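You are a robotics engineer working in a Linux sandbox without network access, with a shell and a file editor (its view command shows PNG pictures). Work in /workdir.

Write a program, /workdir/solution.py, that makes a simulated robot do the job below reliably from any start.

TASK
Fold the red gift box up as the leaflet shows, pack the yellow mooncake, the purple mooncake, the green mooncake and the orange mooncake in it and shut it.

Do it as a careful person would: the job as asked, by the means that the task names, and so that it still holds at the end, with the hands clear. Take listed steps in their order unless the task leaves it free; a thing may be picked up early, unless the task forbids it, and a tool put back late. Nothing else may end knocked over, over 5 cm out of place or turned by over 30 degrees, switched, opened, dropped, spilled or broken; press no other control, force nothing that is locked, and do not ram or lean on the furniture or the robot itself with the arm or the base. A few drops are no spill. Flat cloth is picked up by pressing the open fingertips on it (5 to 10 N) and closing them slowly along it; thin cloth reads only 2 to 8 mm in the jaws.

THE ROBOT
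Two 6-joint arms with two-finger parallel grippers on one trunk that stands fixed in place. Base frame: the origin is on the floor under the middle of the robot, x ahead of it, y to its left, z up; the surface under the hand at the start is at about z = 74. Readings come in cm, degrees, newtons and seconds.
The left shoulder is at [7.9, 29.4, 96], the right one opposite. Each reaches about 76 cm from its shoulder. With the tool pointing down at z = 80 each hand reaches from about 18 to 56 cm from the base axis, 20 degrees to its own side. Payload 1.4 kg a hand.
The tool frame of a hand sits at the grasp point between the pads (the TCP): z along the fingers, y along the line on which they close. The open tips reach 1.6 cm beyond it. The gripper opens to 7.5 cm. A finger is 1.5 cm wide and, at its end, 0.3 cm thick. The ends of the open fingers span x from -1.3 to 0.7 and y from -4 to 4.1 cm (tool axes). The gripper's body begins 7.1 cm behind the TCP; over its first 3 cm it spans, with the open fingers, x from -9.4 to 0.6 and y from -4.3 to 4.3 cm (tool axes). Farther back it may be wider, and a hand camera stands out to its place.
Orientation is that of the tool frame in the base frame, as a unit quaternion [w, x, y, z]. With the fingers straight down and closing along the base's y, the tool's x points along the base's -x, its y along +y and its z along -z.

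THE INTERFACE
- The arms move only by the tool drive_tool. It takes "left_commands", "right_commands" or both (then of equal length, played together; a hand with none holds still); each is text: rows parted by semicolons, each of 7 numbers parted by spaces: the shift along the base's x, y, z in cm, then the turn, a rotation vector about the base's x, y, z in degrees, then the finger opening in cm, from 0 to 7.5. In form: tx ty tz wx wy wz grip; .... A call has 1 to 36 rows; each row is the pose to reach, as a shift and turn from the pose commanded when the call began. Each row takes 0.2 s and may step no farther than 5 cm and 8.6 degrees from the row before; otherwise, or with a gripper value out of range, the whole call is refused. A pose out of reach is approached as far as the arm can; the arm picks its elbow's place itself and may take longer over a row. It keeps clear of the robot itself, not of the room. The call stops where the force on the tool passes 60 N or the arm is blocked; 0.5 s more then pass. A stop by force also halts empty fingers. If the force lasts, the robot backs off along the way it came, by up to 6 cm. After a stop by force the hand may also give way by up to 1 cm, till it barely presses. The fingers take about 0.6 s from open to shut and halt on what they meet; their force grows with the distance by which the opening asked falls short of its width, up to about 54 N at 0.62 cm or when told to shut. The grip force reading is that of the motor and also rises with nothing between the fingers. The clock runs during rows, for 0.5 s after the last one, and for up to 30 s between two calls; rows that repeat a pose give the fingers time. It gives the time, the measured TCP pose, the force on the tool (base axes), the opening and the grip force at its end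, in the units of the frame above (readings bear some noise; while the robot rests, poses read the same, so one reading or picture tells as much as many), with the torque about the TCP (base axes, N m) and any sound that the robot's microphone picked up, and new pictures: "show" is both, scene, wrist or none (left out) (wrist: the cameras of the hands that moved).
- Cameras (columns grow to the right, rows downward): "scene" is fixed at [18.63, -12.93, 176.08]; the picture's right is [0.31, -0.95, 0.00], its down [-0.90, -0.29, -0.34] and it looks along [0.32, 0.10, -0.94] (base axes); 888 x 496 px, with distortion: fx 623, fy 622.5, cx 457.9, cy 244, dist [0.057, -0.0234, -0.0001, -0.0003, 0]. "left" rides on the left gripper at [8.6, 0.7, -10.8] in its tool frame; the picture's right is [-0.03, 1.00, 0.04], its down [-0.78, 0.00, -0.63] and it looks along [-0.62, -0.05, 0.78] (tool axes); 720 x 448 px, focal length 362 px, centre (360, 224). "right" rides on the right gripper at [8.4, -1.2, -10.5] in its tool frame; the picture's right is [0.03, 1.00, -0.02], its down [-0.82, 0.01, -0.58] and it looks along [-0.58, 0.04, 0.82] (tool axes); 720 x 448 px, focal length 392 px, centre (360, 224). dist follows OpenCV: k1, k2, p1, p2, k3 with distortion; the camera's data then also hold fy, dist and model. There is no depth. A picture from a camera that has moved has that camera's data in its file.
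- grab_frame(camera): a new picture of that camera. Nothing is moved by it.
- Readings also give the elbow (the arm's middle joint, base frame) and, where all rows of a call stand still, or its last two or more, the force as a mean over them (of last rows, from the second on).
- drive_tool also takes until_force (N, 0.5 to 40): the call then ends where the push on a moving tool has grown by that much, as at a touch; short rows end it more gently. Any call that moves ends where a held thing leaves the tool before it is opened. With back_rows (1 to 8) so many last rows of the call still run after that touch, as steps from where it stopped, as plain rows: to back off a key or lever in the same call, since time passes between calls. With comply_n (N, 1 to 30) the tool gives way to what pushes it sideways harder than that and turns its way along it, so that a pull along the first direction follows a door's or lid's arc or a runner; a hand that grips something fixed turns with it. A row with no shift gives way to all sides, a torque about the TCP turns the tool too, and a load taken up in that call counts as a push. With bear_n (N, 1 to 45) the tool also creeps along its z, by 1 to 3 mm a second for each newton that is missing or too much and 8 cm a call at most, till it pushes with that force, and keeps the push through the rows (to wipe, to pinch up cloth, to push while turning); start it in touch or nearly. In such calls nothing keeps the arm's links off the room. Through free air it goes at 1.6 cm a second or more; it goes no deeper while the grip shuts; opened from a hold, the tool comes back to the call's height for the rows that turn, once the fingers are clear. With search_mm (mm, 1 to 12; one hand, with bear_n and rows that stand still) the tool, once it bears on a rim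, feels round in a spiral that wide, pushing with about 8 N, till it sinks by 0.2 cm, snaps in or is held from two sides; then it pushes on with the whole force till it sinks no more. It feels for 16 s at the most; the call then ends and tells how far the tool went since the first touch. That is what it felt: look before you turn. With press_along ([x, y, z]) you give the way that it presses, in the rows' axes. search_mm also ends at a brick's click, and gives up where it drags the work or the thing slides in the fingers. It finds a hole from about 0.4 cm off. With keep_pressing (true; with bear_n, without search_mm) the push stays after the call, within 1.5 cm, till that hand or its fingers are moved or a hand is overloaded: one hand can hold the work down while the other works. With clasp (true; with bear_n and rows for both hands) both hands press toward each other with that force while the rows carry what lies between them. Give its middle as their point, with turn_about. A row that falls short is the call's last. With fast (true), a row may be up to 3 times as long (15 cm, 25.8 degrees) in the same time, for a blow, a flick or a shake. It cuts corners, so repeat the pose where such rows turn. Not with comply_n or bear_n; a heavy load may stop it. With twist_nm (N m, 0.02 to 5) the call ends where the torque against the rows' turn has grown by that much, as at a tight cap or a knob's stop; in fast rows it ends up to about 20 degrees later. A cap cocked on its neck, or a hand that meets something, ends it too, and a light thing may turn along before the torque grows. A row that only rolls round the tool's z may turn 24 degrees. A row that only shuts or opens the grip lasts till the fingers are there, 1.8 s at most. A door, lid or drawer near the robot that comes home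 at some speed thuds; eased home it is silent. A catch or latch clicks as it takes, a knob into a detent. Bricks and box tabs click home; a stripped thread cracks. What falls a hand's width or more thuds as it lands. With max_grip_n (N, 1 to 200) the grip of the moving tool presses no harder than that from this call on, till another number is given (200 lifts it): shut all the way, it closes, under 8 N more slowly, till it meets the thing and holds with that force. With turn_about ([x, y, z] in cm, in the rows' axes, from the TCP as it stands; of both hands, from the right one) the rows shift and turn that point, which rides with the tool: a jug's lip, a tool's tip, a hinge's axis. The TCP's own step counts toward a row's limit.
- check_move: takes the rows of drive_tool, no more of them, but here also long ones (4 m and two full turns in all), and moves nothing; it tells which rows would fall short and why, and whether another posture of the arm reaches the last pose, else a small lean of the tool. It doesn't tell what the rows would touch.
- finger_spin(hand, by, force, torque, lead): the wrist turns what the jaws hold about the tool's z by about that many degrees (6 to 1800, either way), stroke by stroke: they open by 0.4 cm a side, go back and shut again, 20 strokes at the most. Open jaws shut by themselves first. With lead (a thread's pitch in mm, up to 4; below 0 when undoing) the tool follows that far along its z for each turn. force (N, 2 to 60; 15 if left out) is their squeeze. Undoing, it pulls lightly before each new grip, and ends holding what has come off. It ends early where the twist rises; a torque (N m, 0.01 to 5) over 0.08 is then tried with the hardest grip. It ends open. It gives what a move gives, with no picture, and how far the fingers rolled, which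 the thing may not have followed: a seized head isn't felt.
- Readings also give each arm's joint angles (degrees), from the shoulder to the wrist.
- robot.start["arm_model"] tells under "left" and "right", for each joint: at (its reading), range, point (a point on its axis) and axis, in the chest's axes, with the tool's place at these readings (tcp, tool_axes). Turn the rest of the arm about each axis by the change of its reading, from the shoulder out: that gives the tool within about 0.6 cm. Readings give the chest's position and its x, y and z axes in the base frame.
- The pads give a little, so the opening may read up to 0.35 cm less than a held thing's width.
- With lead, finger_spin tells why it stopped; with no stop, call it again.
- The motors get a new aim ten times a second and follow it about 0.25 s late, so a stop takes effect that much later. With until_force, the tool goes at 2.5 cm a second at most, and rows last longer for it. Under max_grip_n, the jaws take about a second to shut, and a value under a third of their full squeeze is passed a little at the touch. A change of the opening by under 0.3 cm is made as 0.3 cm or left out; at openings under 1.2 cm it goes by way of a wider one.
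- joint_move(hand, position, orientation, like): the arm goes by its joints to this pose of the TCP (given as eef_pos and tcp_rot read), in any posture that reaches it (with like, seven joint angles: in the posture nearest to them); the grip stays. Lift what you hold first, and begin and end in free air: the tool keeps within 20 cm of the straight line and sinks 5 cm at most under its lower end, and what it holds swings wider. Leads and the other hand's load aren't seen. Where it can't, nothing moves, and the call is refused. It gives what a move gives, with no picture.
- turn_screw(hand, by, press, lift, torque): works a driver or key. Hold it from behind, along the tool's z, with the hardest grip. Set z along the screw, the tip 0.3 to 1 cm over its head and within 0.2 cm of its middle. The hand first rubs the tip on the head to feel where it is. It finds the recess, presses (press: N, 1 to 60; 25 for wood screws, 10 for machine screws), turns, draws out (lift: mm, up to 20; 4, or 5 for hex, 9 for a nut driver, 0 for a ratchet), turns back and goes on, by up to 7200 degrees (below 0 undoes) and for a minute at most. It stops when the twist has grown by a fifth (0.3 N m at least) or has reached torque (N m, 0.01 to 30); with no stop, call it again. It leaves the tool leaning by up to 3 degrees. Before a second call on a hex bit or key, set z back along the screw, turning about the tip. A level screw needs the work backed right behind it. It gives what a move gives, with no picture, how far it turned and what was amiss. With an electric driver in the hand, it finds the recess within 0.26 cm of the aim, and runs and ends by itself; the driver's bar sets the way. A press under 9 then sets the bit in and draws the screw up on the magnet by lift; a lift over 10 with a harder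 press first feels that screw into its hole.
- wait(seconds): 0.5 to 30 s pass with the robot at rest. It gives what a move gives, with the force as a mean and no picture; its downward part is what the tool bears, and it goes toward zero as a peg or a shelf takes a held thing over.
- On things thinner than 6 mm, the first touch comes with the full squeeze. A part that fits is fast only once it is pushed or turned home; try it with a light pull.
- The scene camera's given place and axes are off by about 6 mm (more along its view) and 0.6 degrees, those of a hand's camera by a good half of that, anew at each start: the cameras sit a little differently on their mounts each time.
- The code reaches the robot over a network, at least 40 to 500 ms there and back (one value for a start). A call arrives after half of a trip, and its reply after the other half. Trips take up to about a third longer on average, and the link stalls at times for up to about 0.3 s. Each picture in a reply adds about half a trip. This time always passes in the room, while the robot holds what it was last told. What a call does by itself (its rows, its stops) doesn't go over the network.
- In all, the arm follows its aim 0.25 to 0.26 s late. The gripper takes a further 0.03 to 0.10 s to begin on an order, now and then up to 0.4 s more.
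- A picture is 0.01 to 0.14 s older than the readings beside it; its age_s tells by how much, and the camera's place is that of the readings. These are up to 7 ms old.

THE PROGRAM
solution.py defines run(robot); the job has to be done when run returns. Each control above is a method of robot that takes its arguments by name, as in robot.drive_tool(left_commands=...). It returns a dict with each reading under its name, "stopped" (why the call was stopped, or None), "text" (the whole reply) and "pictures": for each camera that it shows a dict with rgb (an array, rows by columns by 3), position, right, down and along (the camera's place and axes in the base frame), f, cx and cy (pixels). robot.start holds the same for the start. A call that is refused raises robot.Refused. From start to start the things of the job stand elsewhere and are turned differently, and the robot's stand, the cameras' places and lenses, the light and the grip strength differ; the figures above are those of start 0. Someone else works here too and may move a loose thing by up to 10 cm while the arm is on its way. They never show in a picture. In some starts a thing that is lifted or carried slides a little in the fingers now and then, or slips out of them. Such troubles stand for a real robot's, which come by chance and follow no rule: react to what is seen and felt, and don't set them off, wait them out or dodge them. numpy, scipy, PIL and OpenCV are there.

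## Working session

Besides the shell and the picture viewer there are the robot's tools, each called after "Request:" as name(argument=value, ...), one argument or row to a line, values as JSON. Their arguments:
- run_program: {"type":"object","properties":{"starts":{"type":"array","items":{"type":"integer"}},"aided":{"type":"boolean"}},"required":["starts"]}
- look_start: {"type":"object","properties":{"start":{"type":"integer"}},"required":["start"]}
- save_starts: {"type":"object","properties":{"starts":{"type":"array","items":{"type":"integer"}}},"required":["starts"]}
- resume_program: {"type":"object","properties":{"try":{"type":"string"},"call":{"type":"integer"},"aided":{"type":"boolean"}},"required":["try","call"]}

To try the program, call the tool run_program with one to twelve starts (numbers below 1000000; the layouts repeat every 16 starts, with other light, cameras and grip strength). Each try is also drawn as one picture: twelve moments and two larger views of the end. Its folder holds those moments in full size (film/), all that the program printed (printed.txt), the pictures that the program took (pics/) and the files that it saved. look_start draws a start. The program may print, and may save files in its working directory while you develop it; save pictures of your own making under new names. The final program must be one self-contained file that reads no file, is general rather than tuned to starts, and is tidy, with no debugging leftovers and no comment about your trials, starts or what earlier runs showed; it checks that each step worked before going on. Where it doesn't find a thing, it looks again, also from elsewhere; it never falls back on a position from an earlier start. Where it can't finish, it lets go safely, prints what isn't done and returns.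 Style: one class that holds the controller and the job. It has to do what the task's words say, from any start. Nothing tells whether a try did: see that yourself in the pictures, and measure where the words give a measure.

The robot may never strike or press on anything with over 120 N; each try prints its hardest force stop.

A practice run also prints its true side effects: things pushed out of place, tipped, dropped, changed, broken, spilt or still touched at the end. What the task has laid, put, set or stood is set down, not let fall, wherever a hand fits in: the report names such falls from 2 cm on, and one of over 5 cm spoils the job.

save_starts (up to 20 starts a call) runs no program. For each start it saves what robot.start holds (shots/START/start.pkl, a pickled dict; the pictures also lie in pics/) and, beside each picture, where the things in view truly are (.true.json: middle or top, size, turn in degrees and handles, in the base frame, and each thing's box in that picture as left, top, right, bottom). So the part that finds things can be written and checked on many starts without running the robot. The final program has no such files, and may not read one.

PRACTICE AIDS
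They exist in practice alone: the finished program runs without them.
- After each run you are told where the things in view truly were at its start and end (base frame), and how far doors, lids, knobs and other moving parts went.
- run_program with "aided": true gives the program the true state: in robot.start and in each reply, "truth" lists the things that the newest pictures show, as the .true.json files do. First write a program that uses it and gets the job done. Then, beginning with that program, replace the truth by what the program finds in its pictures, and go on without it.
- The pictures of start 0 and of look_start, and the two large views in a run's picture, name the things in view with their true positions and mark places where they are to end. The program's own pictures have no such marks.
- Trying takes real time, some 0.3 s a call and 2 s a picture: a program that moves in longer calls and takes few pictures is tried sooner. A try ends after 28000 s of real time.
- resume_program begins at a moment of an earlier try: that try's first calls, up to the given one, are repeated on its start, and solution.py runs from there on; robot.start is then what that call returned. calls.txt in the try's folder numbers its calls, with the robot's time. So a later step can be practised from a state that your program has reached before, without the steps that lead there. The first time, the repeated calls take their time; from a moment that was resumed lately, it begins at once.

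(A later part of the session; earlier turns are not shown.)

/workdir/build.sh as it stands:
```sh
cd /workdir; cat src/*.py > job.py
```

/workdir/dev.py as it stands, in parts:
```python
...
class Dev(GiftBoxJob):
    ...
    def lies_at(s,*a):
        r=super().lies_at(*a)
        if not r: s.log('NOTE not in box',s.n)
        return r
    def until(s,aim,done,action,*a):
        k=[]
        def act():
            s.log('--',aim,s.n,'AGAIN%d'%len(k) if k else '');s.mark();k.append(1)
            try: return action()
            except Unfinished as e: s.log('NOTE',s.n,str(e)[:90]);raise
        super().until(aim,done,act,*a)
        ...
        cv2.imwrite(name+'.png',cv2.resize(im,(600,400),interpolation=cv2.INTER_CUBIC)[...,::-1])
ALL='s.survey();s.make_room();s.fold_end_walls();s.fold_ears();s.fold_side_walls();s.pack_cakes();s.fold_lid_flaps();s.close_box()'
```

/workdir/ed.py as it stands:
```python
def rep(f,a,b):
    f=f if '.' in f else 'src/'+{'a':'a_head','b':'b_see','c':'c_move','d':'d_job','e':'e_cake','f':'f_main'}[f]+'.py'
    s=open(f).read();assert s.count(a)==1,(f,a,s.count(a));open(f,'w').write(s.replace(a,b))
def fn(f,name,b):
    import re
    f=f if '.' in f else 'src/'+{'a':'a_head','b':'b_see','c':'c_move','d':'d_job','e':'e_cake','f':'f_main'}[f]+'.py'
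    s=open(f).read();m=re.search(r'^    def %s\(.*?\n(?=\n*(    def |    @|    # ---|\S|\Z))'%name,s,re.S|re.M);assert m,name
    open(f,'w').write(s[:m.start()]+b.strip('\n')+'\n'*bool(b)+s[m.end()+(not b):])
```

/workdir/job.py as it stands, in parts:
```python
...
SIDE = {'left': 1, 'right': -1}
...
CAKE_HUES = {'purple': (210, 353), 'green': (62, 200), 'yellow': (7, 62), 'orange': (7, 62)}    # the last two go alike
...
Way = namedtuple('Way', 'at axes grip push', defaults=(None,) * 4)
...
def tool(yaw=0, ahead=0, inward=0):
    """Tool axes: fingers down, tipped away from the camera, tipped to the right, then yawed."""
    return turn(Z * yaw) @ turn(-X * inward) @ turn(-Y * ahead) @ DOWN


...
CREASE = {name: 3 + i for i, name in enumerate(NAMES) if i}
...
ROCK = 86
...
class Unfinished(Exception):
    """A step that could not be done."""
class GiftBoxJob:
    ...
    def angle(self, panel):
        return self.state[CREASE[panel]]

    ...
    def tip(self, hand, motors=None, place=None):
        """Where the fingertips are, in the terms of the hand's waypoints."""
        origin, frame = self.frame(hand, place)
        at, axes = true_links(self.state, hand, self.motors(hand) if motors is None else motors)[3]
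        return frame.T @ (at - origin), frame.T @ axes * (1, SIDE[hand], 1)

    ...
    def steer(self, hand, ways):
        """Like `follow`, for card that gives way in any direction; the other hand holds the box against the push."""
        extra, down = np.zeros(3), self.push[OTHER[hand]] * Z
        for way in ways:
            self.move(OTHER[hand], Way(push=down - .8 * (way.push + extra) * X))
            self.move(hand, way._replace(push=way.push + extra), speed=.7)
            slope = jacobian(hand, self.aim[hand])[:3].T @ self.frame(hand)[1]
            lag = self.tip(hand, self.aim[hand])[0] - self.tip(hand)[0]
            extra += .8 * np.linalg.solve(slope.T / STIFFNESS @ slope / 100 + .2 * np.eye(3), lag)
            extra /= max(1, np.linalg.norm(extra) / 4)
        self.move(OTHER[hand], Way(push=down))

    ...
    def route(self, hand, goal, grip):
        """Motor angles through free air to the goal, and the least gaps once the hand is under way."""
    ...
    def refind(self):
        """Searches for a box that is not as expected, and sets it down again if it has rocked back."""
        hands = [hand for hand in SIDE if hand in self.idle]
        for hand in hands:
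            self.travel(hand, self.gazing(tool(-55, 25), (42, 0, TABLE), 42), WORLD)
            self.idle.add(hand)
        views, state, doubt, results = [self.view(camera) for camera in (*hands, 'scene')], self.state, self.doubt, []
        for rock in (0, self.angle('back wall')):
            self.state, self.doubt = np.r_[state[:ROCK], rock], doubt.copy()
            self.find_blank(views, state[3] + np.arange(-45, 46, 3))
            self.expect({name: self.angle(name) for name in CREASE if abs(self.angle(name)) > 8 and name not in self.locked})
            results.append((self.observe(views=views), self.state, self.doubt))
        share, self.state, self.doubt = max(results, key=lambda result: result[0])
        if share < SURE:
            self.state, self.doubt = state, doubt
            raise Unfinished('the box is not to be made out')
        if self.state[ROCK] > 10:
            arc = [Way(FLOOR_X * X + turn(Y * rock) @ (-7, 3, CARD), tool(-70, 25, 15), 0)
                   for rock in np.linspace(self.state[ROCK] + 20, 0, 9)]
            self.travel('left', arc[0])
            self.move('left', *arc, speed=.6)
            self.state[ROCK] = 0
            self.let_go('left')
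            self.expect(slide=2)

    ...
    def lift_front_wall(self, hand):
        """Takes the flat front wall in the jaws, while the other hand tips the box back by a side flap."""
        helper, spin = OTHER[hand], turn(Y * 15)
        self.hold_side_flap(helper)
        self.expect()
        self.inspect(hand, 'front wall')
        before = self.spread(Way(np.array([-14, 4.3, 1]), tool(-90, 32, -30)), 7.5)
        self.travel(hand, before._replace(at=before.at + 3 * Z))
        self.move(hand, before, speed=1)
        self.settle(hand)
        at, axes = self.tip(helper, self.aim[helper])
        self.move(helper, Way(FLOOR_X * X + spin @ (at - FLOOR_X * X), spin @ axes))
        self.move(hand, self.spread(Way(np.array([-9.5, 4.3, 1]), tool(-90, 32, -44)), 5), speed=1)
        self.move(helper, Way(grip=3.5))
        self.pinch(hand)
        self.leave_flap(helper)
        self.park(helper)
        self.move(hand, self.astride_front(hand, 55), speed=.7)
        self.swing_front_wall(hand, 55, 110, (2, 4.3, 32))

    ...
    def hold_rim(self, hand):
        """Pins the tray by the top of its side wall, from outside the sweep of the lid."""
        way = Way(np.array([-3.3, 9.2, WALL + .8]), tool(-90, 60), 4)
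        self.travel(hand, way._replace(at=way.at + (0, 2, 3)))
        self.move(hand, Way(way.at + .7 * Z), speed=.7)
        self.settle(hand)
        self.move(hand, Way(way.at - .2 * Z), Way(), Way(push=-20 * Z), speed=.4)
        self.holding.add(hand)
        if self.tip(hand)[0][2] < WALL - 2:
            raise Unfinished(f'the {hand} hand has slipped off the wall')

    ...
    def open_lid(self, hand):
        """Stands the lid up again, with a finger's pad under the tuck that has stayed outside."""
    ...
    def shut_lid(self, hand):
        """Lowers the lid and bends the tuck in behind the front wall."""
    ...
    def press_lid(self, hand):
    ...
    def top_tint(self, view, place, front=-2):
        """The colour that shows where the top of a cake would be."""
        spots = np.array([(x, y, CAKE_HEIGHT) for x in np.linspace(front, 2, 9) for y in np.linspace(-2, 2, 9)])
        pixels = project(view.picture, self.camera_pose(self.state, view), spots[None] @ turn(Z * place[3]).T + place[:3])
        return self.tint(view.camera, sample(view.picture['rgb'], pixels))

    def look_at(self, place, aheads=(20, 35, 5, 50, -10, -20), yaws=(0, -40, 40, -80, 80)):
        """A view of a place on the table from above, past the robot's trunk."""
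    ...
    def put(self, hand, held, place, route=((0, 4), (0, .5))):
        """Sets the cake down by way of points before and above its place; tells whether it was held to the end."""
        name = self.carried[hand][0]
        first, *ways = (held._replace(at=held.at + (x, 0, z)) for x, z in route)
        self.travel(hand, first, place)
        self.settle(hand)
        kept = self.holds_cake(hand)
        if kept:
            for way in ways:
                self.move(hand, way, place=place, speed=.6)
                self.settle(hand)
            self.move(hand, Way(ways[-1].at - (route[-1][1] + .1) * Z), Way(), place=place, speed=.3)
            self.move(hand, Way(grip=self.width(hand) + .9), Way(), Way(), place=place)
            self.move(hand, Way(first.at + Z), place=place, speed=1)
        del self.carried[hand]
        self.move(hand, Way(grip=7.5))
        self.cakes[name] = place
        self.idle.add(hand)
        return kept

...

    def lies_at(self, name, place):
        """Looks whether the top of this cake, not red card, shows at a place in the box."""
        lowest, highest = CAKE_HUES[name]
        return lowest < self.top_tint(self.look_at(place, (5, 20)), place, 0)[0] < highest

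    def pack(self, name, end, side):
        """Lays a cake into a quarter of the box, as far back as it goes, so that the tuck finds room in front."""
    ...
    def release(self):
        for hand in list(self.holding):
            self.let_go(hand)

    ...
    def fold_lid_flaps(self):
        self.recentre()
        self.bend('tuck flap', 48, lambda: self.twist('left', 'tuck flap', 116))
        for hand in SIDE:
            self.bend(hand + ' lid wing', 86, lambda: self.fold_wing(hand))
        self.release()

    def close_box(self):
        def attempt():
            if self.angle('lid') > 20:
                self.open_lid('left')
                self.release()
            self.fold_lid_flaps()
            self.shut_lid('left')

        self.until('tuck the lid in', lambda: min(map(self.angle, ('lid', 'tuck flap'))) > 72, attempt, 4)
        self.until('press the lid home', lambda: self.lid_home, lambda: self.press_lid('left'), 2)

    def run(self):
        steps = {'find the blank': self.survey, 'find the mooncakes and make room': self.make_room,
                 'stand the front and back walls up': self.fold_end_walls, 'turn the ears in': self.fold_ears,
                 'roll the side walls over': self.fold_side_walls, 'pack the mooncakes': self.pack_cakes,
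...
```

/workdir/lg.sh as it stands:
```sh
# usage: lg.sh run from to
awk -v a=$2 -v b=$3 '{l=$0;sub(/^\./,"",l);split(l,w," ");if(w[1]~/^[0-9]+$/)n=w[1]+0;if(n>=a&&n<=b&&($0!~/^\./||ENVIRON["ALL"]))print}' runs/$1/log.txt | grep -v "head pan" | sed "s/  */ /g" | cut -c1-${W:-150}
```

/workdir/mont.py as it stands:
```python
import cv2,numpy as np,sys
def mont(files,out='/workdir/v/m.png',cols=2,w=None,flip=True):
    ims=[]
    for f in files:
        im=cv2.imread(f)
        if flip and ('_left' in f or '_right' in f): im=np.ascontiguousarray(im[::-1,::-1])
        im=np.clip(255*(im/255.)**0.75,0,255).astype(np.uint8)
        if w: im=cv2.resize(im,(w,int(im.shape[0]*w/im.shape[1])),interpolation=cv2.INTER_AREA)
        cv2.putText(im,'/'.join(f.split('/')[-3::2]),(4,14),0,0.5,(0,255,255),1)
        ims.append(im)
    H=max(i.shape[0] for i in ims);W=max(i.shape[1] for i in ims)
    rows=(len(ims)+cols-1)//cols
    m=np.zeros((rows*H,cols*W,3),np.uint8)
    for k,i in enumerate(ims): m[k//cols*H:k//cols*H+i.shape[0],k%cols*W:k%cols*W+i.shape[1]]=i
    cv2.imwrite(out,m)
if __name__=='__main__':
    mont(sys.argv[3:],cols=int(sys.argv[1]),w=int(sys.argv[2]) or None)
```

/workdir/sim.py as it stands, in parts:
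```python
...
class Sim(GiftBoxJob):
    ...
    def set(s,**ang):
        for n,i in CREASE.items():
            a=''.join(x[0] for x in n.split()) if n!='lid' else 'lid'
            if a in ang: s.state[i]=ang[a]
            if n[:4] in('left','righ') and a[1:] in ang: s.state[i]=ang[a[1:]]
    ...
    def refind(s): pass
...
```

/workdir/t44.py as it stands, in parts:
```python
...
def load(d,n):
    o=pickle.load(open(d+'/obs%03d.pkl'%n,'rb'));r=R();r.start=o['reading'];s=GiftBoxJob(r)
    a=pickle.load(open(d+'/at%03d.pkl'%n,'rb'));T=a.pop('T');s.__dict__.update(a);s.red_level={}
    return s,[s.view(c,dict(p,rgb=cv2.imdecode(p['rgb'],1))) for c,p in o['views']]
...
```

```bash
cd /workdir && sed -n '/def tint/,/def squares/p;/def find_blank/,/^    def [a-z]*_[lf]/p' src/b_see.py | head -120; sh lg.sh 137_start66 547 1100 | grep "MEAS\|NOTE\|--" | cut -c1-80 | awk '{k=$2 $4; if(k!=p||$2!="MEAS"||$0!~/NONE/)print; p=k}' | head -70
```

```text
    def tint(self, camera, colours):
        """The hue of some pixels, counted from that of the red card, and their saturation."""
        colour = np.median(colours.reshape(-1, 3), 0).astype(np.float32)
        hue, saturation, _ = cv2.cvtColor(colour[None, None], cv2.COLOR_RGB2HSV)[0, 0]
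        return (hue - self.red_hue.get(camera, 0)) % 360, saturation

    def cakes_but(self, name):
        return [place for other, place in self.cakes.items() if other != name]

    def cake_spheres(self, but=None):
        spots = [(*(cake[:3] + turn(Z * cake[3]) @ (x, y, 1.2)), 1.3) for cake in self.cakes_but(but)
                 for x in (-1.9, 0, 1.9) for y in (-1.9, 0, 1.9)]
        return np.array(spots).reshape(-1, 4)

    def outline(self, view, pose, frames):
        """Rim points in view: panel, place, pixel, outward normal, and whether red ends there or just changes its shade."""
        turns, shifts = frames
        eye = np.einsum('pji,pj->pi', turns, pose[0] - shifts)
        panel = RIM[:, 0].astype(int)
        facing = np.sign(eye[panel, 2:] - CARD / 2)
        points = np.einsum('pij,pj->pi', turns[panel], np.c_[RIM[:, 1:3], (1 + facing) * CARD / 2]) + shifts[panel]
        outward = np.einsum('pij,pj->pi', turns[panel, :, :2], RIM[:, 3:5])
        through = -facing * turns[panel, :, 2]
        pixel, along, within, behind = project(view.picture, pose, np.array(
            [points, points + .1 * np.cross(outward, through), points - outward, points + CARD * through]))
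        normal = (along - pixel)[:, ::-1] * (1, -1)
        normal /= np.linalg.norm(normal, axis=1, keepdims=True) + 1e-9
        face = ((pixel - within) * normal).sum(1)
        normal *= np.sign(face)[:, None]
        cut_shows = (RIM[:, 5] > 0) & (((behind - pixel) * normal).sum(1) > 2.2)
        depth = (points - pose[0]) @ pose[1][:, 2]
        keep = np.flatnonzero((np.abs(face) > 2) & (depth > 3) & (sample(view.free, pixel[None])[0] > .99))
        rays = points[keep] - pose[0]
        beside = rays + (normal[keep] @ pose[1][:, :2].T) * (.25 + depth[keep, None] * 2 / view.picture['f'])

        def hits(rays):
            local = rays @ turns
            reach = (CARD / 2 - eye[:, 2:]) / (local[..., 2] + 1e-9)
            spots = eye[:, None, :2] + local[..., :2] * reach[..., None]
            hit = (BOUNDS[..., :2] @ spots.transpose(0, 2, 1) < BOUNDS[..., 2:] + .05).all(1) & (reach > 0)
            hit &= np.arange(len(NAMES))[:, None] != panel[keep]
            return np.where(hit, reach, np.inf)

        beyond = hits(beside)
        ends = cut_shows[keep] | np.isinf(beyond.min(0))
        askew = np.abs((turns[beyond.argmin(0), :, 2] * through[keep]).sum(1)) < .85
        shows = (hits(rays).min(0) > 1) & (ends | askew)
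        keep = keep[shows]
        return panel[keep], points[keep], pixel[keep], normal[keep], ends[shows]

    @staticmethod
    def find_edges(view, pixel, normal, reach):
        """How far along each normal the nearest end of red card lies, and whether there is one."""
        steps = np.arange(-reach - 3, reach + 4)
        lines = pixel[:, None] + normal[:, None] * steps[:, None]
        red = sample(view.red, lines)
        ends = ((red[:, 3:-3] > 0) & (red[:, 4:-2] <= 0) & (red[:, 1:-5] + red[:, 2:-4] > 1)
                & (sample(view.free, lines)[:, 5:-1] > .99))
        best = np.where(ends, np.abs(steps[3:-3]), 999).argmin(1)
        rows = np.arange(len(best))
        inner, outer = red[rows, best + 3], red[rows, best + 4]
        return steps[best + 3] + inner / np.maximum(inner - outer, 1e-3), ends[rows, best]

    @staticmethod
    def find_shading(view, pixel, normal):
        """How clearly, from 0 to 1, the brightness changes across each rim point."""
        steps = np.arange(-4.5, 5)
        lines = pixel[:, None] + normal[:, None] * steps[:, None]
        shade = sum(sample(view.shade, lines + normal[:, None, ::-1] * (aside, -aside)) for aside in (-2, 0, 2)) / 3
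        change = np.clip(np.abs(shade[:, 3:] - shade[:, :-3]) / .11 - .3, 0, 1)
        return (change * np.exp(-((steps[3:] - 1.5) / 5) ** 2)).max(1)

    def camera_slopes(self, view):
        """Shift and turn of the camera per unit of each estimated quantity."""
        at, axes = self.camera_pose(self.state, view)
        slopes = np.zeros((6, len(self.state)))
        for i in np.r_[MOUNT[view.camera], JITTER[view.camera], ARM.get(view.camera, slice(0))]:
            moved = self.state.copy()
            moved[i] += .1
            new_at, new_axes = self.camera_pose(moved, view)
            spin = np.linalg.solve(axes.T, new_axes.T).T
            slopes[:, i] = np.r_[new_at - at, (spin - spin.T)[[2, 0, 1], [1, 2, 0]] / 2] * 10
        return slopes

    def fit(self, views, slopes, state, reaches):
        """Moves the estimate until the box's outline lies on the edges in the views."""
        prior = np.linalg.inv(self.doubt)
        before = np.where(np.diag(self.doubt) > LOOSE ** 2, state, self.state)
        state, known = state.copy(), prior
        for reach in reaches:
            turns, shifts = frames = panel_frames(state)
            hinges = np.array([turns[i] @ PANELS[name].axis for i, name in enumerate(NAMES)])[1:]
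            pivots = np.array([turns[i] @ PANELS[name].pivot + shifts[i] for i, name in enumerate(NAMES)])[1:]
            rows, misses = [np.zeros((0, len(state)))], [np.zeros(0)]
            for view, slope in zip(views, slopes):
                at, axes = pose = self.camera_pose(state, view)
                panel, points, pixel, normal, ends = self.outline(view, pose, frames)
                if not len(panel):
                    continue
                miss, found = self.find_edges(view, pixel, normal, reach)
                seen = (points - at) @ axes
                pull = (np.c_[normal, -(normal * seen[:, :2]).sum(1) / seen[:, 2]] @ axes.T
                        * view.picture['f'] / seen[:, 2:])
                row = -np.c_[pull, np.cross(points - at, pull)] @ slope
                row[:, :3] = pull
                row[:, 3] = np.radians(np.cross(points - state[:3], pull)[:, 2])
                row[:, 4:20] = HANGS_ON[panel] * np.radians(np.cross(points, pull) @ hinges.T
                                                           + pull @ np.cross(pivots, hinges).T)
                rows.append(row[found & ends])
                misses.append(miss[found & ends])
            rows, misses, step = np.vstack(rows), np.concatenate(misses), np.zeros(len(state))
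            for scale in (reach, reach / 2, reach / 3, reach / 3):
                weighted = rows.T / (1 + ((misses - rows @ step) / scale) ** 2) ** 2 / (reach / 2.5) ** 2
                known = prior + weighted @ rows
                step = np.linalg.solve(known, weighted @ misses + prior @ (before - state))
            state += step
        return state, known

    def agreement(self, views, state):
        """How well the views bear the estimate out: a score, and the share of the outline that is found."""
-- pack the orange mooncake 547 
 549 MEAS ora d0.9 0.66 err -0.7,0.8 y1 sz-0.0 h24
 555 MEAS ora d1.1 0.57 err -1.1,0.6 y0 sz-0.1 h22
NOTE not in box 584
-- pack the orange mooncake 584 AGAIN1
 586 MEAS ora d1.5 0.72 err -0.1,0.4 y1 sz0.0 h26
 593 MEAS ora d0.4 0.58 err 0.3,0.7 y2 sz0.1 h24
 616 MEAS ora d0.7 0.67 err -0.6,0.8 y-1 sz0.0 h24
 618 MEAS ora d1.0 0.67 err -0.7,1.0 y-0 sz0.0 h24
 624 MEAS ora d1.2 0.61 err -0.3,0.9 y0 sz0.1 h23
NOTE not in box 655
-- pack the orange mooncake 655 AGAIN2
 657 MEAS ora d1.1 0.72 err -0.1,0.3 y1 sz0.0 h26
 661 MEAS ora d0.3 NONE
 670 MEAS gre d19.2 NONE
 674 MEAS ora d18.7 NONE
 684 MEAS ora d23.1 NONE
 694 MEAS ora d21.0 NONE
 707 MEAS ora d9.9 NONE
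 711 MEAS ora d9.3 NONE
 718 MEAS yel d28.7 NONE
 724 MEAS ora d0.3 0.69 err -0.2,0.4 y1 sz-0.0 h26
 731 MEAS ora d0.4 NONE
 740 MEAS gre d19.7 NONE
 744 MEAS yel d18.8 NONE
 754 MEAS ora d16.8 NONE
 764 MEAS ora d18.1 NONE
 768 MEAS ora d14.3 NONE
 781 MEAS ora d10.0 NONE
 785 MEAS ora d9.6 NONE
 793 MEAS gre d19.9 NONE
 798 MEAS ora d0.4 0.71 err -0.3,0.2 y0 sz-0.1 h26
 814 MEAS gre d19.4 NONE
 818 MEAS ora d13.7 NONE
 834 MEAS ora d14.6 NONE
 847 MEAS ora d10.0 NONE
 851 MEAS ora d9.4 NONE
 859 MEAS gre d19.8 NONE
 864 MEAS ora d0.4 0.73 err -0.3,0.2 y0 sz-0.1 h27
 871 MEAS ora d0.3 NONE
 880 MEAS yel d18.8 NONE
 884 MEAS ora d13.7 NONE
 900 MEAS ora d14.6 NONE
 913 MEAS ora d10.0 NONE
 917 MEAS ora d9.8 NONE
 924 MEAS yel d28.9 NONE
 929 MEAS ora d0.3 0.72 err -0.0,0.2 y0 sz-0.0 h26
 936 MEAS ora d0.2 NONE
NOTE 936 the orange mooncake cannot be picked up
NOTE refind 940
-- pack the orange mooncake 948 AGAIN3
 950 MEAS ora d0.2 0.71 err -0.2,0.3 y0 sz0.0 h25
 956 MEAS ora d0.4 0.55 err 1.0,0.5 y-0 sz0.3 h24
-- pack the yellow mooncake 988 
 990 MEAS yel d0.3 0.66 err -0.0,0.1 y1 sz0.0 h40
 996 MEAS yel d0.1 0.56 err 0.0,-0.2 y-0 sz0.1 h38
-- pack the yellow mooncake 1017 AGAIN1
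 1019 MEAS ora d6.9 NONE
 1024 MEAS yel d0.1 0.58 err -0.4,-0.2 y-0 sz-0.1 h39
 1026 MEAS yel d0.4 0.67 err -0.4,-0.4 y-1 sz-0.0 h41
 1051 MEAS yel d0.1 0.63 err -0.1,0.0 y1 sz0.0 h39
 1053 MEAS yel d0.1 0.62 err -0.1,0.0 y0 sz-0.0 h40
 1061 MEAS yel d0.1 0.63 err -0.3,0.1 y1 sz-0.0 h40
 1067 MEAS yel d0.3 0.51 err 0.1,-0.3 y0 sz0.1 h38
-- pack the purple mooncake 1099 
```

```bash
cd /workdir && sed -n '/def agreement/,$p' src/b_see.py | sed -n '1,75p'; ls runs/137_start66/pics | grep -E "^(58[2-4]|65[3-5]|66[01]|73[01])_.*png"; ls runs/137_start65/pics | grep -E "^(74[01])_.*png"; python3 mont.py 2 500 runs/137_start66/pics/584_*.png runs/137_start66/pics/655_*.png runs/137_start66/pics/661_*.png runs/137_start65/pics/741_*.png
```

```text
    def agreement(self, views, state):
        """How well the views bear the estimate out: a score, and the share of the outline that is found."""
        turns, shifts = frames = panel_frames(state)
        score = found = expected = 0
        for view in views:
            pose = self.camera_pose(state, view)
            _, _, pixel, normal, ends = self.outline(view, pose, frames)
            if len(pixel):
                miss, there = self.find_edges(view, pixel, normal, 6)
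                found += (there * np.exp(-(miss / 3) ** 2))[ends].sum()
                expected += ends.sum()
                score += 1.5 * (self.find_shading(view, pixel, normal) - .62)[~ends].sum()
            drawn = np.zeros(view.red[::4, ::4].shape, np.uint8)
            for panel, spin, shift in zip(PANELS.values(), turns, shifts):
                corners = project(view.picture, pose, panel.outline @ spin[:, :2].T + spin[:, 2] * CARD / 2 + shift)
                cv2.fillConvexPoly(drawn, (corners * 4).astype(np.int32), 1, shift=4)
            wrong = (drawn > 0) != (view.red[::4, ::4] > 0)
            cell = 4 * np.linalg.norm(pose[0] - state[:3]) / view.picture['f']
            score -= (wrong * view.free[::4, ::4]).sum() * cell ** 2
        return score + 1.5 * found - .5 * expected, found / max(expected, 30)

    def observe(self, *cameras, views=(), otherwise=None):
        """Looks through the cameras and updates the estimate; tells the share of the outline that fits.

        `otherwise` gives the crease angles that are to be expected if the last step has failed."""
        views = list(views) + [self.view(camera) for camera in cameras]
        for view in views:
            self.forget(JITTER[view.camera], 0, JITTER_SPREAD)
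            if view.camera in SIDE:
                self.doubt[ARM[view.camera], ARM[view.camera]] += np.eye(15) * .03 ** 2
        slopes = [self.camera_slopes(view) for view in views]
        spread = np.sqrt(np.diag(self.doubt))

        def rate(state):
            score, share = self.agreement(views, state)
            return score - 4 * np.log1p(((state - self.state)[:20] / spread[:20]) ** 2 / 2).sum(), share

        def settle(state):
            state = self.fit(views, slopes, state, (40, 28, 18, 12, 8))[0]
            scatter = {}
            for i in 4 + np.flatnonzero(spread[4:20] > 3):
                angles = np.arange(*TRAVEL.get(NAMES[i - 3].split()[-1], (0, 126)), 3.)
                angles = angles[np.abs(angles - self.state[i]) < (200 if spread[i] > LOOSE else 18)]
                trials = np.tile(state, (len(angles) + 1, 1))
                trials[1:, i] = angles
                scores = np.array([rate(trial)[0] for trial in trials])
                state = trials[scores.argmax()]
                if spread[i] > LOOSE or abs(state[i] - self.state[i]) > LOOSE:
                    scatter[i] = np.sqrt(np.average((trials[:, i] - state[i]) ** 2, weights=np.exp((scores - scores.max()) / 3)) + 4)
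            state, known = self.fit(views, slopes, state, (8, 5, 4, 4))
            return (*rate(state), state, known, scatter)

        best = settle(self.state)
        if otherwise:
            best = max(best, settle(self.bent(otherwise)), key=lambda result: result[0])
        for stray in np.vstack([np.eye(4)[[0, 1, 3]] * size for size in (1.5, -1.5, 3.5, -3.5)]):
            if best[1] > .72:
                break
            guess = self.state.copy()
            guess[:4] += stray * np.maximum(spread[:4], (1, 1, 0, 4))
            best = max(best, settle(guess), key=lambda result: result[0])
        if best[1] > SURE:
            before, self.state, self.doubt = self.state, best[2], np.linalg.inv(best[3])
            for i, scatter in best[4].items():
                if scatter > LOOSE:
                    self.forget(i, before[i], max(spread[i], 8))
                elif scatter ** 2 < self.doubt[i, i]:
                    self.forget(i, self.state[i], scatter)
        return best[1]

    def forget(self, part, value, spread):
        part = np.r_[part]
        self.state[part] = value
        self.doubt[part, :] = self.doubt[:, part] = 0
        self.doubt[part, part] = np.square(spread)
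730_scene.png[ WARN:0@0.006] global loadsave.cpp:275 findDecoder imread_('runs/137_start66/pics/584_*.png'): can't open/read file: check file path/integrity
Traceback (most recent call last):
  File "/workdir/mont.py", line 17, in <module>
    mont(sys.argv[3:],cols=int(sys.argv[1]),w=int(sys.argv[2]) or None)
    ~~~~^^^^^^^^^^^^^^^^^^^^^^^^^^^^^^^^^^^^^^^^^^^^^^^^^^^^^^^^^^^^^^^
  File "/workdir/mont.py", line 7, in mont
    im=np.clip(255*(im/255.)**0.75,0,255).astype(np.uint8)
                    ~~^~~~~
TypeError: unsupported operand type(s) for /: 'NoneType' and 'float'
```

View /workdir/v/m.png

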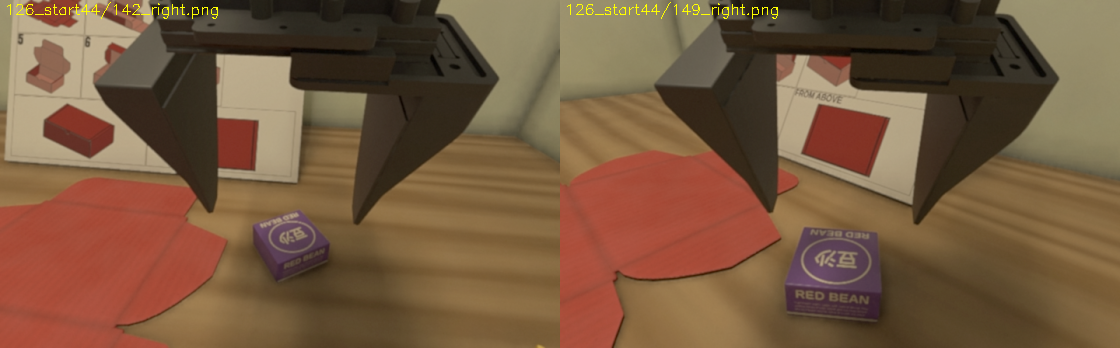

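```bash
cd /workdir && ls runs/137_start66/pics | grep png | awk -F_ '$1>=580 && $1<=662' | tr '\n' ' '; ls runs/137_start65/pics | grep png | awk -F_ '$1>=738 && $1<=745' | tr '\n' ' '; grep -n "lies_at" -A6 dev.py | cut -c1-200 | head -12; grep -n "def measure" -A8 dev.py | cut -c1-220; ls runs/137_start66 | grep -v "^at\|^obs" | head
```

```text
586_right.png 587_scene.png 589_left.png 595_left.png 602_right.png 603_scene.png 624_right.png 626_right.png 634_left.png 657_left.png 659_left.png 82:    def lies_at(s,*a):
83:        r=super().lies_at(*a)
84-        if not r: s.log('NOTE not in box',s.n)
85-        return r
86-    def until(s,aim,done,action,*a):
87-        k=[]
88-        def act():
89-            s.log('--',aim,s.n,'AGAIN%d'%len(k) if k else '');s.mark();k.append(1)
78:    def measure(s,view,place,*a):
79-        r=super().measure(view,place,*a);T=[(np.linalg.norm(place[:2]-e['centre'][:2]),k,e) for k,e in s.T.items() if 'cake' in k]
80-        if T: d,k,e=min(T,key=lambda t:t[0]);s.log(' %3d MEAS'%s.n,k[:3],'d%.1f'%d,'%.2f err %s y%.0f sz%.1f h%d'%(r.score,fm(r.place[:2]-e['centre'][:2]),wrap(r.place[3]-e['yaw'],90),r.size-e['size'][0],r.hue) if r e
81-        return r
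82-    def lies_at(s,*a):
83-        r=super().lies_at(*a)
84-        if not r: s.log('NOTE not in box',s.n)
85-        return r
86-    def until(s,aim,done,action,*a):
calls.txt
film
film.png
job_used.py
joints.txt
log.txt
pics
printed.txt
solution.py
```

```bash
cd /workdir && P=runs/137_start66/pics; python3 mont.py 2 500 $P/586_right.png $P/657_left.png $P/659_left.png $P/595_left.png
```

```text
(no output)
```

View /workdir/v/m.png

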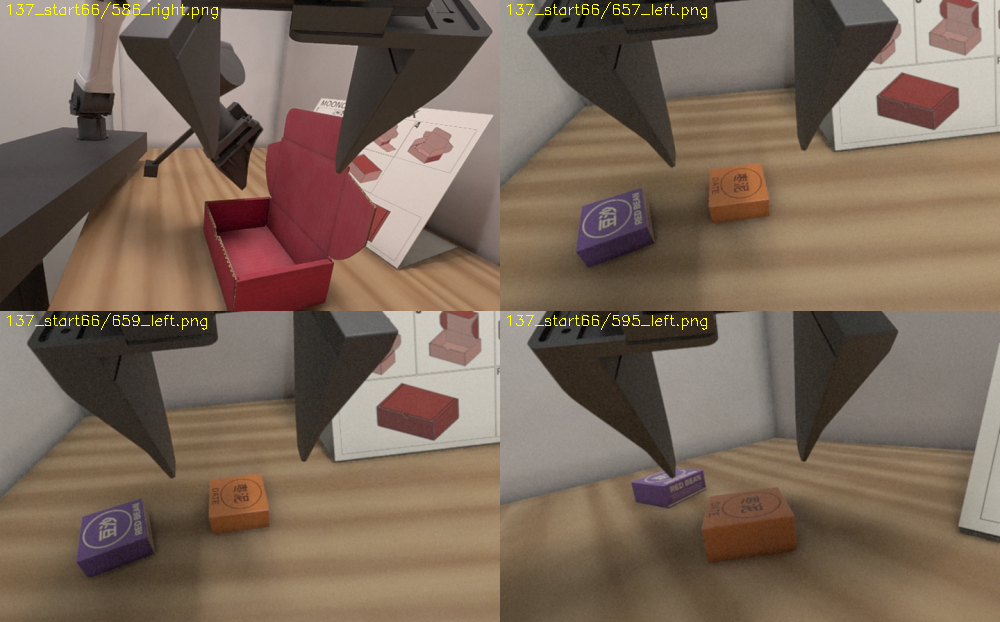

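```bash
cd /workdir && sh lg.sh 137_start66 556 662 | grep -v "settle\|OBS" | cut -c1-130 | head -50; sed -n '584,588p' runs/137_start66/calls.txt | cut -c1-100; grep -n "def view" -A5 dev.py | cut -c1-200; ls runs/137_start66/pics | grep png | tail -2
```

```text
 556 pick l 8.5,43.8,3.2 e -0.0,0.0,0.1 w7.5 g0.1 
 557 pick l 8.7,43.8,0.6 e 0.1,0.0,0.0 w7.5 g0.2 arm:0.1 
 558 squeeze l 8.7,43.8,0.5 e 0.2,-0.0,-0.0 w5.6 arm:-1.3 
 559 squeeze l 8.7,43.8,0.5 e 0.2,-0.0,-0.0 w5.6 arm:-1.3 
 560 pick l 8.6,43.7,4.6 e 0.0,-0.1,0.0 w5.6 g3.1 arm:-0.9 ora(44.7 39.2 80.0 -110 t1)
 565 travel l 1.4,4.3,7.9 e -0.3,0.7,-0.9 w5.6 ora(44.9 -0.8 83.5 -170 t2)
 569 put l 1.7,3.5,1.7 e 0.0,-0.1,0.2 w5.6 table:0.1 ora(45.5 -1.3 77.2 -170 t0)
 573 put l 3.3,3.7,1.0 e -0.2,0.1,-0.3 w5.6 table:0.0 box(44.1 -5.2 75.1 9 t0) ora(46.9 -1.1 76.6 -171 t1)
 578 put l 3.8,3.1,1.4 e 0.3,-0.5,0.5 w5.6 table:-0.5 box(44.6 -5.2 75.1 9 t0) ora(47.5 -1.6 77.0 -171 t1)
 579 put l 4.1,3.0,1.5 e 0.6,-0.6,0.7 w6.5 table:-0.5 ora(47.5 -1.6 76.4 -171 t0)
 580 put l 2.3,3.4,10.5 e 0.6,-0.2,0.8 w6.5 table:0.4 
 581 put l 2.3,3.6,10.6 e 0.6,-0.0,0.9 w7.5 ora[3.4 3.1 1.3]
 583 travel r 6.0,8.9,16.8 e -0.1,-0.3,-0.1 w7.5 LIM4 
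NOTE not in box 584
-- pack the orange mooncake 584 AGAIN1
 585 travel r -4.6,-1.1,10.9 e -0.8,0.1,-0.4 w7.5 LIM34 
 586 MEAS ora d1.5 0.72 err -0.1,0.4 y1 sz0.0 h26
 588 travel l 1.8,3.5,5.8 e -0.3,0.4,-0.5 w7.5 LIM4 
 593 MEAS ora d0.4 0.58 err 0.3,0.7 y2 sz0.1 h24
 594 pick l 4.2,3.6,3.6 e 0.1,0.2,-0.2 w7.5 g0.0 
 599 pick l 4.4,3.0,1.6 e 0.2,-0.4,0.4 w7.5 g0.0 arm:0.2 
 600 squeeze l 4.1,3.3,0.8 e 0.0,-0.1,-0.3 w5.6 arm:-1.3 
 601 squeeze l 4.1,3.3,0.8 e 0.0,-0.1,-0.3 w5.6 arm:-1.3 
 602 pick l 3.8,3.8,4.5 e -0.4,0.4,-0.7 w5.6 g5.7 arm:-0.7 ora[2.9 3.7 4.8]
 604 travel l 9.9,46.1,3.4 e -1.1,-0.0,-0.9 w5.6 card:-0.3 ora(45.3 41.6 78.9 -164 t3)
 609 put l 10.8,46.2,0.7 e -0.2,0.0,-0.2 w5.6 table:-0.4 ora(46.1 42.0 76.2 -163 t0)
 611 put l 11.3,46.3,0.6 e 0.3,0.1,0.3 w5.6 table:-1.0 ora(46.6 42.1 76.1 -163 t0)
 612 put l 11.5,46.2,0.6 e 0.5,0.1,0.4 w6.5 table:-1.0 
 613 put l 11.8,46.3,6.2 e 0.8,0.1,0.8 w6.5 table:-0.2 
 614 put l 11.6,46.2,6.1 e 0.6,0.1,0.7 w7.5 
 616 MEAS ora d0.7 0.67 err -0.6,0.8 y-1 sz0.0 h24
 618 MEAS ora d1.0 0.67 err -0.7,1.0 y-0 sz0.0 h24
 624 MEAS ora d1.2 0.61 err -0.3,0.9 y0 sz0.1 h23
 625 pick l 11.0,46.9,3.5 e 0.1,0.2,0.1 w7.5 g0.0 
 629 pick l 10.4,46.6,0.4 e -0.6,-0.1,-0.4 w7.5 g0.1 arm:0.4 
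 630 squeeze l 10.6,46.5,0.5 e -0.3,-0.2,-0.3 w5.6 arm:-1.2 
 631 squeeze l 10.6,46.5,0.5 e -0.3,-0.2,-0.3 w5.6 arm:-1.2 
 632 pick l 10.5,46.4,4.6 e -0.4,-0.2,-0.3 w5.6 g6.2 arm:-0.7 ora(46.4 42.3 80.1 -164 t1)
 637 travel l 1.0,4.2,7.6 e -0.3,0.6,-0.9 w5.6 ora(45.7 -0.5 83.0 -173 t5)
 642 put l 1.4,3.3,1.4 e 0.1,-0.2,0.2 w5.6 table:-0.1 ora(46.3 -1.1 76.8 -173 t3)
 644 put l 3.1,3.4,1.3 e -0.0,-0.2,0.2 w5.6 table:-0.2 box(44.8 -4.8 75.1 6 t0) ora(47.8 -1.1 76.6 -174 t3)
 649 put l 3.4,3.3,1.1 e 0.3,-0.2,0.5 w5.6 table:-0.7 ora(48.1 -1.1 76.5 -173 t2)
 650 put l 3.5,3.3,1.1 e 0.4,-0.2,0.5 w6.5 table:-0.7 ora(48.1 -1.1 76.4 -173 t0)
 651 put l 2.0,3.3,10.4 e 0.7,-0.2,0.9 w6.5 table:0.2 
 652 put l 1.9,3.4,10.3 e 0.6,-0.1,0.8 w7.5 ora[3.4 3.3 1.3]
 654 travel r 6.4,8.9,16.6 e -0.2,-0.2,-0.3 w7.5 LIM4 
NOTE not in box 655
-- pack the orange mooncake 655 AGAIN2
 656 travel r -3.8,-1.0,11.5 e -0.2,0.0,0.3 w7.5 LIM34 
 657 MEAS ora d1.1 0.72 err -0.1,0.3 y1 sz0.0 h26
584 1184.0 s grab_frame
585 1190.3 s drive_tool
586 1190.7 s grab_frame
587 1195.4 s drive_tool
588 1203.0 s drive_tool
51:    def view(s,*a):
52-        v=super().view(*a);t=s.tru(s.n)
53-        if t: s.log(' %3d view'%s.n,t)
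54-        return v
55-    def observe(s,*cams,views=(),**kw):
56-        n0=s.n;views=list(views)+[s.view(c) for c in cams];t=time.process_time()
993_right.png
999_right.png
```

```bash
cd /workdir && ALL=1 sh lg.sh 137_start78 262 330 | grep -v "settle\|stops so far'" | cut -c1-150 | head -48; grep -E "^27[3-6] " runs/137_start78/joints.txt | cut -c1-170; sed -n '/def find_blank/,/def find_[lf]/p' src/b_see.py
```

```text
 264 hold_side l 0.9,20.0,2.8 e 0.7,0.3,0.5 w1.8 
 265 squeeze l 0.9,20.0,2.8 e 0.7,0.3,0.5 w0.2 lwt=3 liw=32
.266 travel r -14.8,7.2,14.8 e 0.0,-0.3,0.1 w7.5 
 268 OBS rs 0.92 0.6,0.5,-0.2,-0.1 bw=64 llw=31 liw=36(32) 0.2s
.269 travel r -11.2,4.9,5.4 e -0.4,0.6,-0.5 w7.5 
 270 lift_fron r -10.9,4.6,2.6 e -0.2,0.3,-0.3 w7.5 
 275 lift_fron l 1.8,19.9,4.6 e 1.0,0.3,0.7 w0.2 box(45.0 1.8 75.3 -2 t13)
 !! {'stopped': 'stopped in row 4 (right hand): the force on the tool passed its limit at 60 N (the readings are from after the stop); the commanded p
 276 lift_fron r -10.3,4.8,2.3 e 0.0,0.0,0.0 w6.2 box(44.1 1.7 75.4 -2 t15)
NOTE 276 the right hand was stopped: stopped in row 4 (right hand): the force on the tool passed it
 277 let_go l 0.0,21.8,11.6 e 0.2,-0.0,0.4 w2.6 box(44.1 1.6 74.2 -2 t5) liw=29
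 278 travel l -12.8,31.3,24.0 e 0.1,-0.1,0.4 w7.5 bw=58
 280 let_go r -11.4,6.2,9.8 e 0.4,-0.2,0.5 w6.2 box(44.2 1.6 73.6 -2 t0) bw=60
.281 travel r -11.1,36.8,23.6 e 0.5,0.2,0.0 w7.5 
.283 travel l -13.2,31.5,23.9 e -0.4,0.1,0.3 w7.5 
.284 travel r -11.6,36.4,23.9 e -0.1,-0.2,0.2 w7.5 
NOTE refind 284
.285 travel l -15.1,12.5,19.8 e 0.1,-0.2,-0.0 w7.5 
.286 travel r -14.4,17.8,20.0 e 0.2,-0.0,0.2 w7.5 
 289 OBS lrs 0.94 0.5,0.4,0.0,0.3 bw=59 llw=30 liw=28 0.8s
 289 OBS lrs 0.09 -8.2,-9.6,-0.1,45.9 bw=64? llw=31? liw=36?(29) 8.4s
.290 travel l 2.7,7.7,17.0 e -0.2,0.1,-0.4 w7.5 
 292 OBS ls 0.96 0.6,0.4,-0.0,0.3 bw=59 llw=30 liw=28 0.0s
-- fold the front wall 292 AGAIN1
-- fold the right inner wall 292 
.293 travel l -12.6,31.9,23.8 e 0.1,0.3,0.2 w7.5 
.294 travel r 0.0,20.4,4.1 e -0.3,0.3,-0.2 w7.5 
 295 lever r 0.1,20.3,1.1 e -0.2,0.3,-0.2 w7.5 
 297 lever r 0.5,19.7,0.2 e 0.2,1.2,0.1 w7.5 
 298 lever r -0.1,20.0,-0.1 e -0.4,0.4,-0.3 w7.5 
 299 lever r -0.2,19.9,-0.1 e -0.5,0.3,-0.3 w7.5 
 300 lever r -0.2,19.9,-0.2 e -0.5,0.3,-0.4 w7.5 
 301 lever r -0.2,20.0,-0.2 e -0.5,0.3,-0.4 w7.5 
 302 lever r -0.3,20.0,-0.3 e -0.6,0.4,-0.5 w7.3 
 303 lever r -0.3,20.0,-0.2 e -0.6,0.4,-0.4 w7.0 
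 304 lever r -0.3,20.1,-0.3 e -0.6,0.2,-0.4 w7.0 
 305 lever r -0.3,20.1,-0.3 e -0.6,0.2,-0.4 w6.8 box(44.2 1.3 73.6 -2 t0)
 306 lever r -0.4,20.2,-0.4 e -0.7,0.2,-0.5 w6.8 
 307 lever r -0.4,20.2,-0.5 e -0.7,0.2,-0.5 w6.8 
 308 lever r -0.4,20.2,-0.5 e -0.7,0.2,-0.5 w6.8 
 309 lever r -0.5,20.2,-0.6 e -0.8,0.2,-0.7 w6.8 
 310 lever r -0.5,20.2,-0.6 e -0.8,0.2,-0.7 w6.8 
 311 lever r 0.2,18.3,2.3 e -0.1,-0.6,-0.6 w6.3 riw=54
 313 lever r -0.2,19.9,1.2 e -0.5,0.2,-0.5 w6.3 riw=28
 314 lever r 0.5,20.2,2.0 e 0.2,0.5,0.3 w7.3 
 315 lever r 0.3,22.5,7.0 e -0.2,0.3,0.0 w7.3 
.316 travel r -5.3,27.5,15.6 e -0.0,0.2,0.0 w7.3 
 318 OBS rs 0.97 0.5,0.2,-0.0,0.4 bw=59 llw=30 liw=27 riw=28 0.4s
273 settle right 50.06 25.04 52.49 -120.86 0.22 49.28 50.0 25.0 52.4 -121.2 0.1 49.2 -0.8 0.8 -0.8 0.8 -0.8 -0.8 0.0 0.0 0.0
274 settle right 50.06 25.04 52.49 -120.86 0.22 49.28 50.0 25.0 52.4 -121.1 -0.0 49.2 -0.8 0.8 -0.8 0.8 -0.8 -0.8 0.0 0.0 0.0
275 lift_front_wall left 9.53 43.98 18.53 -79.68 -49.72 21.79 9.6 43.2 18.2 -81.3 -49.5 21.8 -1.0 1.0 -1.0 1.0 1.0 -0.52 0.0 0.0 0.0
276 lift_front_wall right 51.4 29.1 56.3 -132.8 -4.1 54.0 51.4 29.1 56.3 -132.8 -4.1 54.0 0.92 1.0 1.0 -1.0 -1.0 1.0 0.0 0.0 0.0
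    def find_blank(self, views, headings):
        """A first guess of where the box lies, from the views laid out on the table top."""
        ground = np.stack(np.meshgrid(np.arange(-30., 120), np.arange(-90., 90), self.state[2] + CARD, indexing='ij'), -1)[:, :, 0]
        scores = np.zeros((len(headings), 76, 106))
        for view in views:
            pose = self.camera_pose(self.state, view)
            ray, ahead = self.state[:3] - pose[0], (ground - pose[0]) @ pose[1][:, 2] > 3
            plan = sample((view.red + .4) * view.free, project(view.picture, pose, ground)) * ahead
            for heading, score in zip(headings, scores):
                shape = np.zeros((75, 75), np.float32)
                for panel, spin, shift in zip(PANELS.values(), *panel_frames(np.r_[0, 0, 0, heading, self.state[4:]])):
                    corners = panel.outline @ spin[:, :2].T + shift
                    corners = (corners - corners[:, 2:] * ray / ray[2])[:, 1::-1] + 37
                    cv2.fillConvexPoly(shape, (corners * 16).astype(np.int32), 1, shift=4)
                score += cv2.matchTemplate(plan, 1.5 * shape - .5 * cv2.dilate(shape, np.ones((7, 7))), cv2.TM_CCORR)
        best, row, column = np.unravel_index(scores.argmax(), scores.shape)
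        self.forget([0, 1, 3], (*ground[row + 37, column + 37, :2], headings[best]), FIRST_SPREAD[[0, 1, 3]])

    def find_fingertips(self, views):
```

```bash
cd /workdir && cat > e1.py <<'EOF'
from ed import *
rep('d',"Way(np.array([-14, 4.3, 1]), tool(-90, 32, -30))","Way(np.array([-14, 4.3, 1.7]), tool(-90, 32, -30))")
rep('d',"Way(np.array([-9.5, 4.3, 1]), tool(-90, 32, -44))","Way(np.array([-9, 4.3, 1.6]), tool(-90, 32, -44))")
rep('d',"WALL + .8]), tool(-90, 60), 4)","WALL + .8]), tool(-90, 66), 4)")
rep('c',"""            lag = self.tip(hand, self.aim[hand])[0] - self.tip(hand)[0]
""","""            lag = self.tip(hand, self.aim[hand])[0] - self.tip(hand)[0]
            if np.linalg.norm(lag) > 2:
                raise Unfinished(f'the {hand} hand is held up')
""")
fn('e','lies_at','''    def lies_at(self, name, place):
        """Looks, from up to three sides, whether the top of this cake, not red card, shows at a place in the box."""
        lowest, highest = CAKE_HUES[name]
        tints = (self.top_tint(self.look_at(place, (20, 5, 28), [yaw]), place, 0) for yaw in (0, -40, 30))
        return any(lowest < hue < highest and saturation > .2 for hue, saturation in tints)
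''')
rep('e',"(route[-1][1] + .1) * Z","(route[-1][1] + .25) * Z")
rep('d',"""        for rock in (0, self.angle('back wall')):
            self.state, self.doubt = np.r_[state[:ROCK], rock], doubt.copy()
""","""        lid, wall = self.angle('lid'), self.angle('back wall')
        for guess in [(lid, 0), (lid, wall)] + [(other, 0) for other in (20, 55, 90) if self.packed]:
            self.state, self.doubt = state.copy(), doubt.copy()
            self.state[[CREASE['lid'], ROCK]] = guess
""")
fn('f','close_box','''    def close_box(self):
        def hand():
            return 'left' if self.state[3] > self.state[1] else 'right'

        def attempt():
            if self.angle('lid') > 20:
                self.open_lid(hand())
                self.release()
            self.fold_lid_flaps()
            self.shut_lid(hand())

        self.until('tuck the lid in', lambda: min(map(self.angle, ('lid', 'tuck flap'))) > 72, attempt, 4)
        self.until('press the lid home', lambda: self.lid_home, lambda: self.press_lid(hand()), 2)
''')
EOF
python3 e1.py; sh build.sh; sed -n '55,68p' dev.py | cut -c1-250; ls runs/137_start65/obs* | tail -5; grep -n "def mark" -A4 dev.py | cut -c1-200
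```

```text
    def observe(s,*cams,views=(),**kw):
        n0=s.n;views=list(views)+[s.view(c) for c in cams];t=time.process_time()
        pickle.dump(dict(state=s.state.copy(),doubt=s.doubt.copy(),T={k:v for k,v in s.T.items() if s.fresh[k]>=n0},reading={k:v for k,v in s.reading.items() if k!='pictures'},cakes=s.cakes,red_level=s.red_level,
            views=[(v.camera,dict(v.picture,rgb=cv2.imencode('.jpg',v.picture['rgb'],[1,97,cv2.IMWRITE_JPEG_SAMPLING_FACTOR,cv2.IMWRITE_JPEG_SAMPLING_FACTOR_444])[1])) for v in views]),open('obs%03d.pkl'%s.n,'wb'))
        r=super().observe(views=views,**kw);b=s.T.get('red gift box');sd=np.sqrt(np.diag(s.doubt))
        d=s.state[:4]-(np.r_[b['centre'][:2],b['centre'][2]-.15,b['yaw']+90] if b else 0)
        s.log(' %3d OBS %s %.2f'%(s.n,''.join(v.camera[0] for v in views),r),fm(d),*['%s=%.0f%s%s'%(ab(n),s.angle(n),'?' if sd[i]>4 else '','(%.0f)'%s.T[n]['now'] if s.fresh.get(n,-1)>=n0 and abs(s.T[n]['now']-s.angle(n))>3 else '') for n,i in CREASE
        s.mark()
        return r
    def go(s,steps,resume=None):
        if resume:
            d=pickle.load(open('/workdir/runs/%s/at%03d.pkl'%resume,'rb'));d.pop('T');d.pop('fresh');s.__dict__.update(d)
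            s.adrift=set(SIDE)
        for st in steps:
runs/137_start65/obs959.pkl
runs/137_start65/obs962.pkl
runs/137_start65/obs979.pkl
runs/137_start65/obs982.pkl
runs/137_start65/obs991.pkl
76:    def mark(s):
77-        pickle.dump({k:v for k,v in s.__dict__.items() if k not in('robot','f','reading')},open('at%03d.pkl'%s.n,'wb'))
78-    def measure(s,view,place,*a):
79-        r=super().measure(view,place,*a);T=[(np.linalg.norm(place[:2]-e['centre'][:2]),k,e) for k,e in s.T.items() if 'cake' in k]
80-        if T: d,k,e=min(T,key=lambda t:t[0]);s.log(' %3d MEAS'%s.n,k[:3],'d%.1f'%d,'%.2f err %s y%.0f sz%.1f h%d'%(r.score,fm(r.place[:2]-e['centre'][:2]),wrap(r.place[3]-e['yaw'],90),r.size-e['siz
```

```bash
cd /workdir && grep -n "def view" -A22 src/b_see.py | cut -c1-160; cat > t49.py <<'EOF'
from sim import *
import pickle,sys,time
run,n0,n=sys.argv[1],int(sys.argv[2]),int(sys.argv[3])
class J(GiftBoxJob):
    def travel(s,*a): pass
    def view(s,cam,p=None):
        p=dict(dict(o['views'])[cam]);p['rgb']=cv2.imdecode(p['rgb'],1);return super().view(cam,p)
    def observe(s,**k):
        g=s.state[[0,1,3]].copy();r=super().observe(**k);print(g,'%.2f'%r,s.state[[0,1,3]],int(s.angle('lid')),int(s.angle('tuck flap')));return r
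o=pickle.load(open(f'runs/{run}/obs{n:03d}.pkl','rb'))
s=J.__new__(J);s.__dict__.update(pickle.load(open(f'runs/{run}/at{n0:03d}.pkl','rb')));s.reading=o['reading'];s.idle=set(SIDE)
cv2.imwrite('v/m.png',np.hstack([cv2.resize(cv2.imdecode(p['rgb'],1)[...,::-1],(450,280)) for _,p in o['views']]))
try: s.refind()
except Unfinished as e: print(e)
EOF
timeout 500 python3 t49.py 137_start65 1063 1099
```

```text
86:    def view(self, camera, picture=None):
87-        """A picture with its map of red card (+1, else -1) and of where no arm is in the way."""
88-        picture = picture or self.robot.grab_frame(camera=camera)['pictures'][camera]
89-        red = redness(picture['rgb'])
90-        if camera not in self.red_level and (red > .33).mean() > (.005 if camera == 'scene' else .04):
91-            self.red_level[camera] = np.median(red[red > .33])
92-            self.red_hue[camera] = self.tint(camera, picture['rgb'][red > .33])[0]
93-        red = np.clip((red - self.red_level.get(camera, .43) + .1) / .06, -1, 1).astype(np.float32)
94-        shade = np.log(cv2.GaussianBlur(picture['rgb'][..., 0].astype(np.float32), (0, 0), .9) + 20)
95-        view = View(camera, picture, self.motors(camera) if camera in SIDE else None, red, shade, np.ones_like(red))
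96-        pose = self.camera_pose(self.state, view)
97-        arms = np.vstack([self.body(hand) for hand in SIDE if hand != camera])
98-        for spheres, share in ((self.cake_spheres(), .01), (arms, 0)):
99-            depths = (spheres[:, :3] - pose[0]) @ pose[1][:, 2]
100-            for pixel, depth, radius in zip(project(picture, pose, spheres[:, :3]), depths, spheres[:, 3]):
101-                if depth > radius + 1:
102-                    cv2.circle(view.free, pixel.astype(int).tolist(), int(picture['f'] * (radius + .8) / depth), share, -1)
103-        if camera in SIDE:
104-            tip, axes = true_links(self.state, camera, view.motors)[3]
105-            finger = np.array([[.8, -.2, .3], [.8, .6, .3], [-1, -.2, .3], [-9, -.2, -5.6], [.8, -.2, -9],
106-                               [.8, 2.9, -6], [.8, 2.9, -9], [-9, 2.9, -6]]) + Y * self.width(camera) / 2
107-            palm = np.array([[x, y, z] for x in (-9, .8) for y in (-4.8, 4.8) for z in (-6.7, -14)])
108-            for part in (finger, finger * (1, -1, 1), palm):
[ 44.   19.  -64.4] 0.11 [ 44.   19.  -64.4] 56 90
[ 52.  -22.  -37.4] 0.24 [ 52.  -22.  -37.4] 56 90
[ 44.   18.  -64.4] 0.18 [ 44.   18.  -64.4] 20 90
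[ 44.   19.  -61.4] 0.19 [ 44.   19.  -61.4] 55 90
[ 63.  -31.  -40.4] 0.29 [ 63.  -31.  -40.4] 90 90
the box is not to be made out
```

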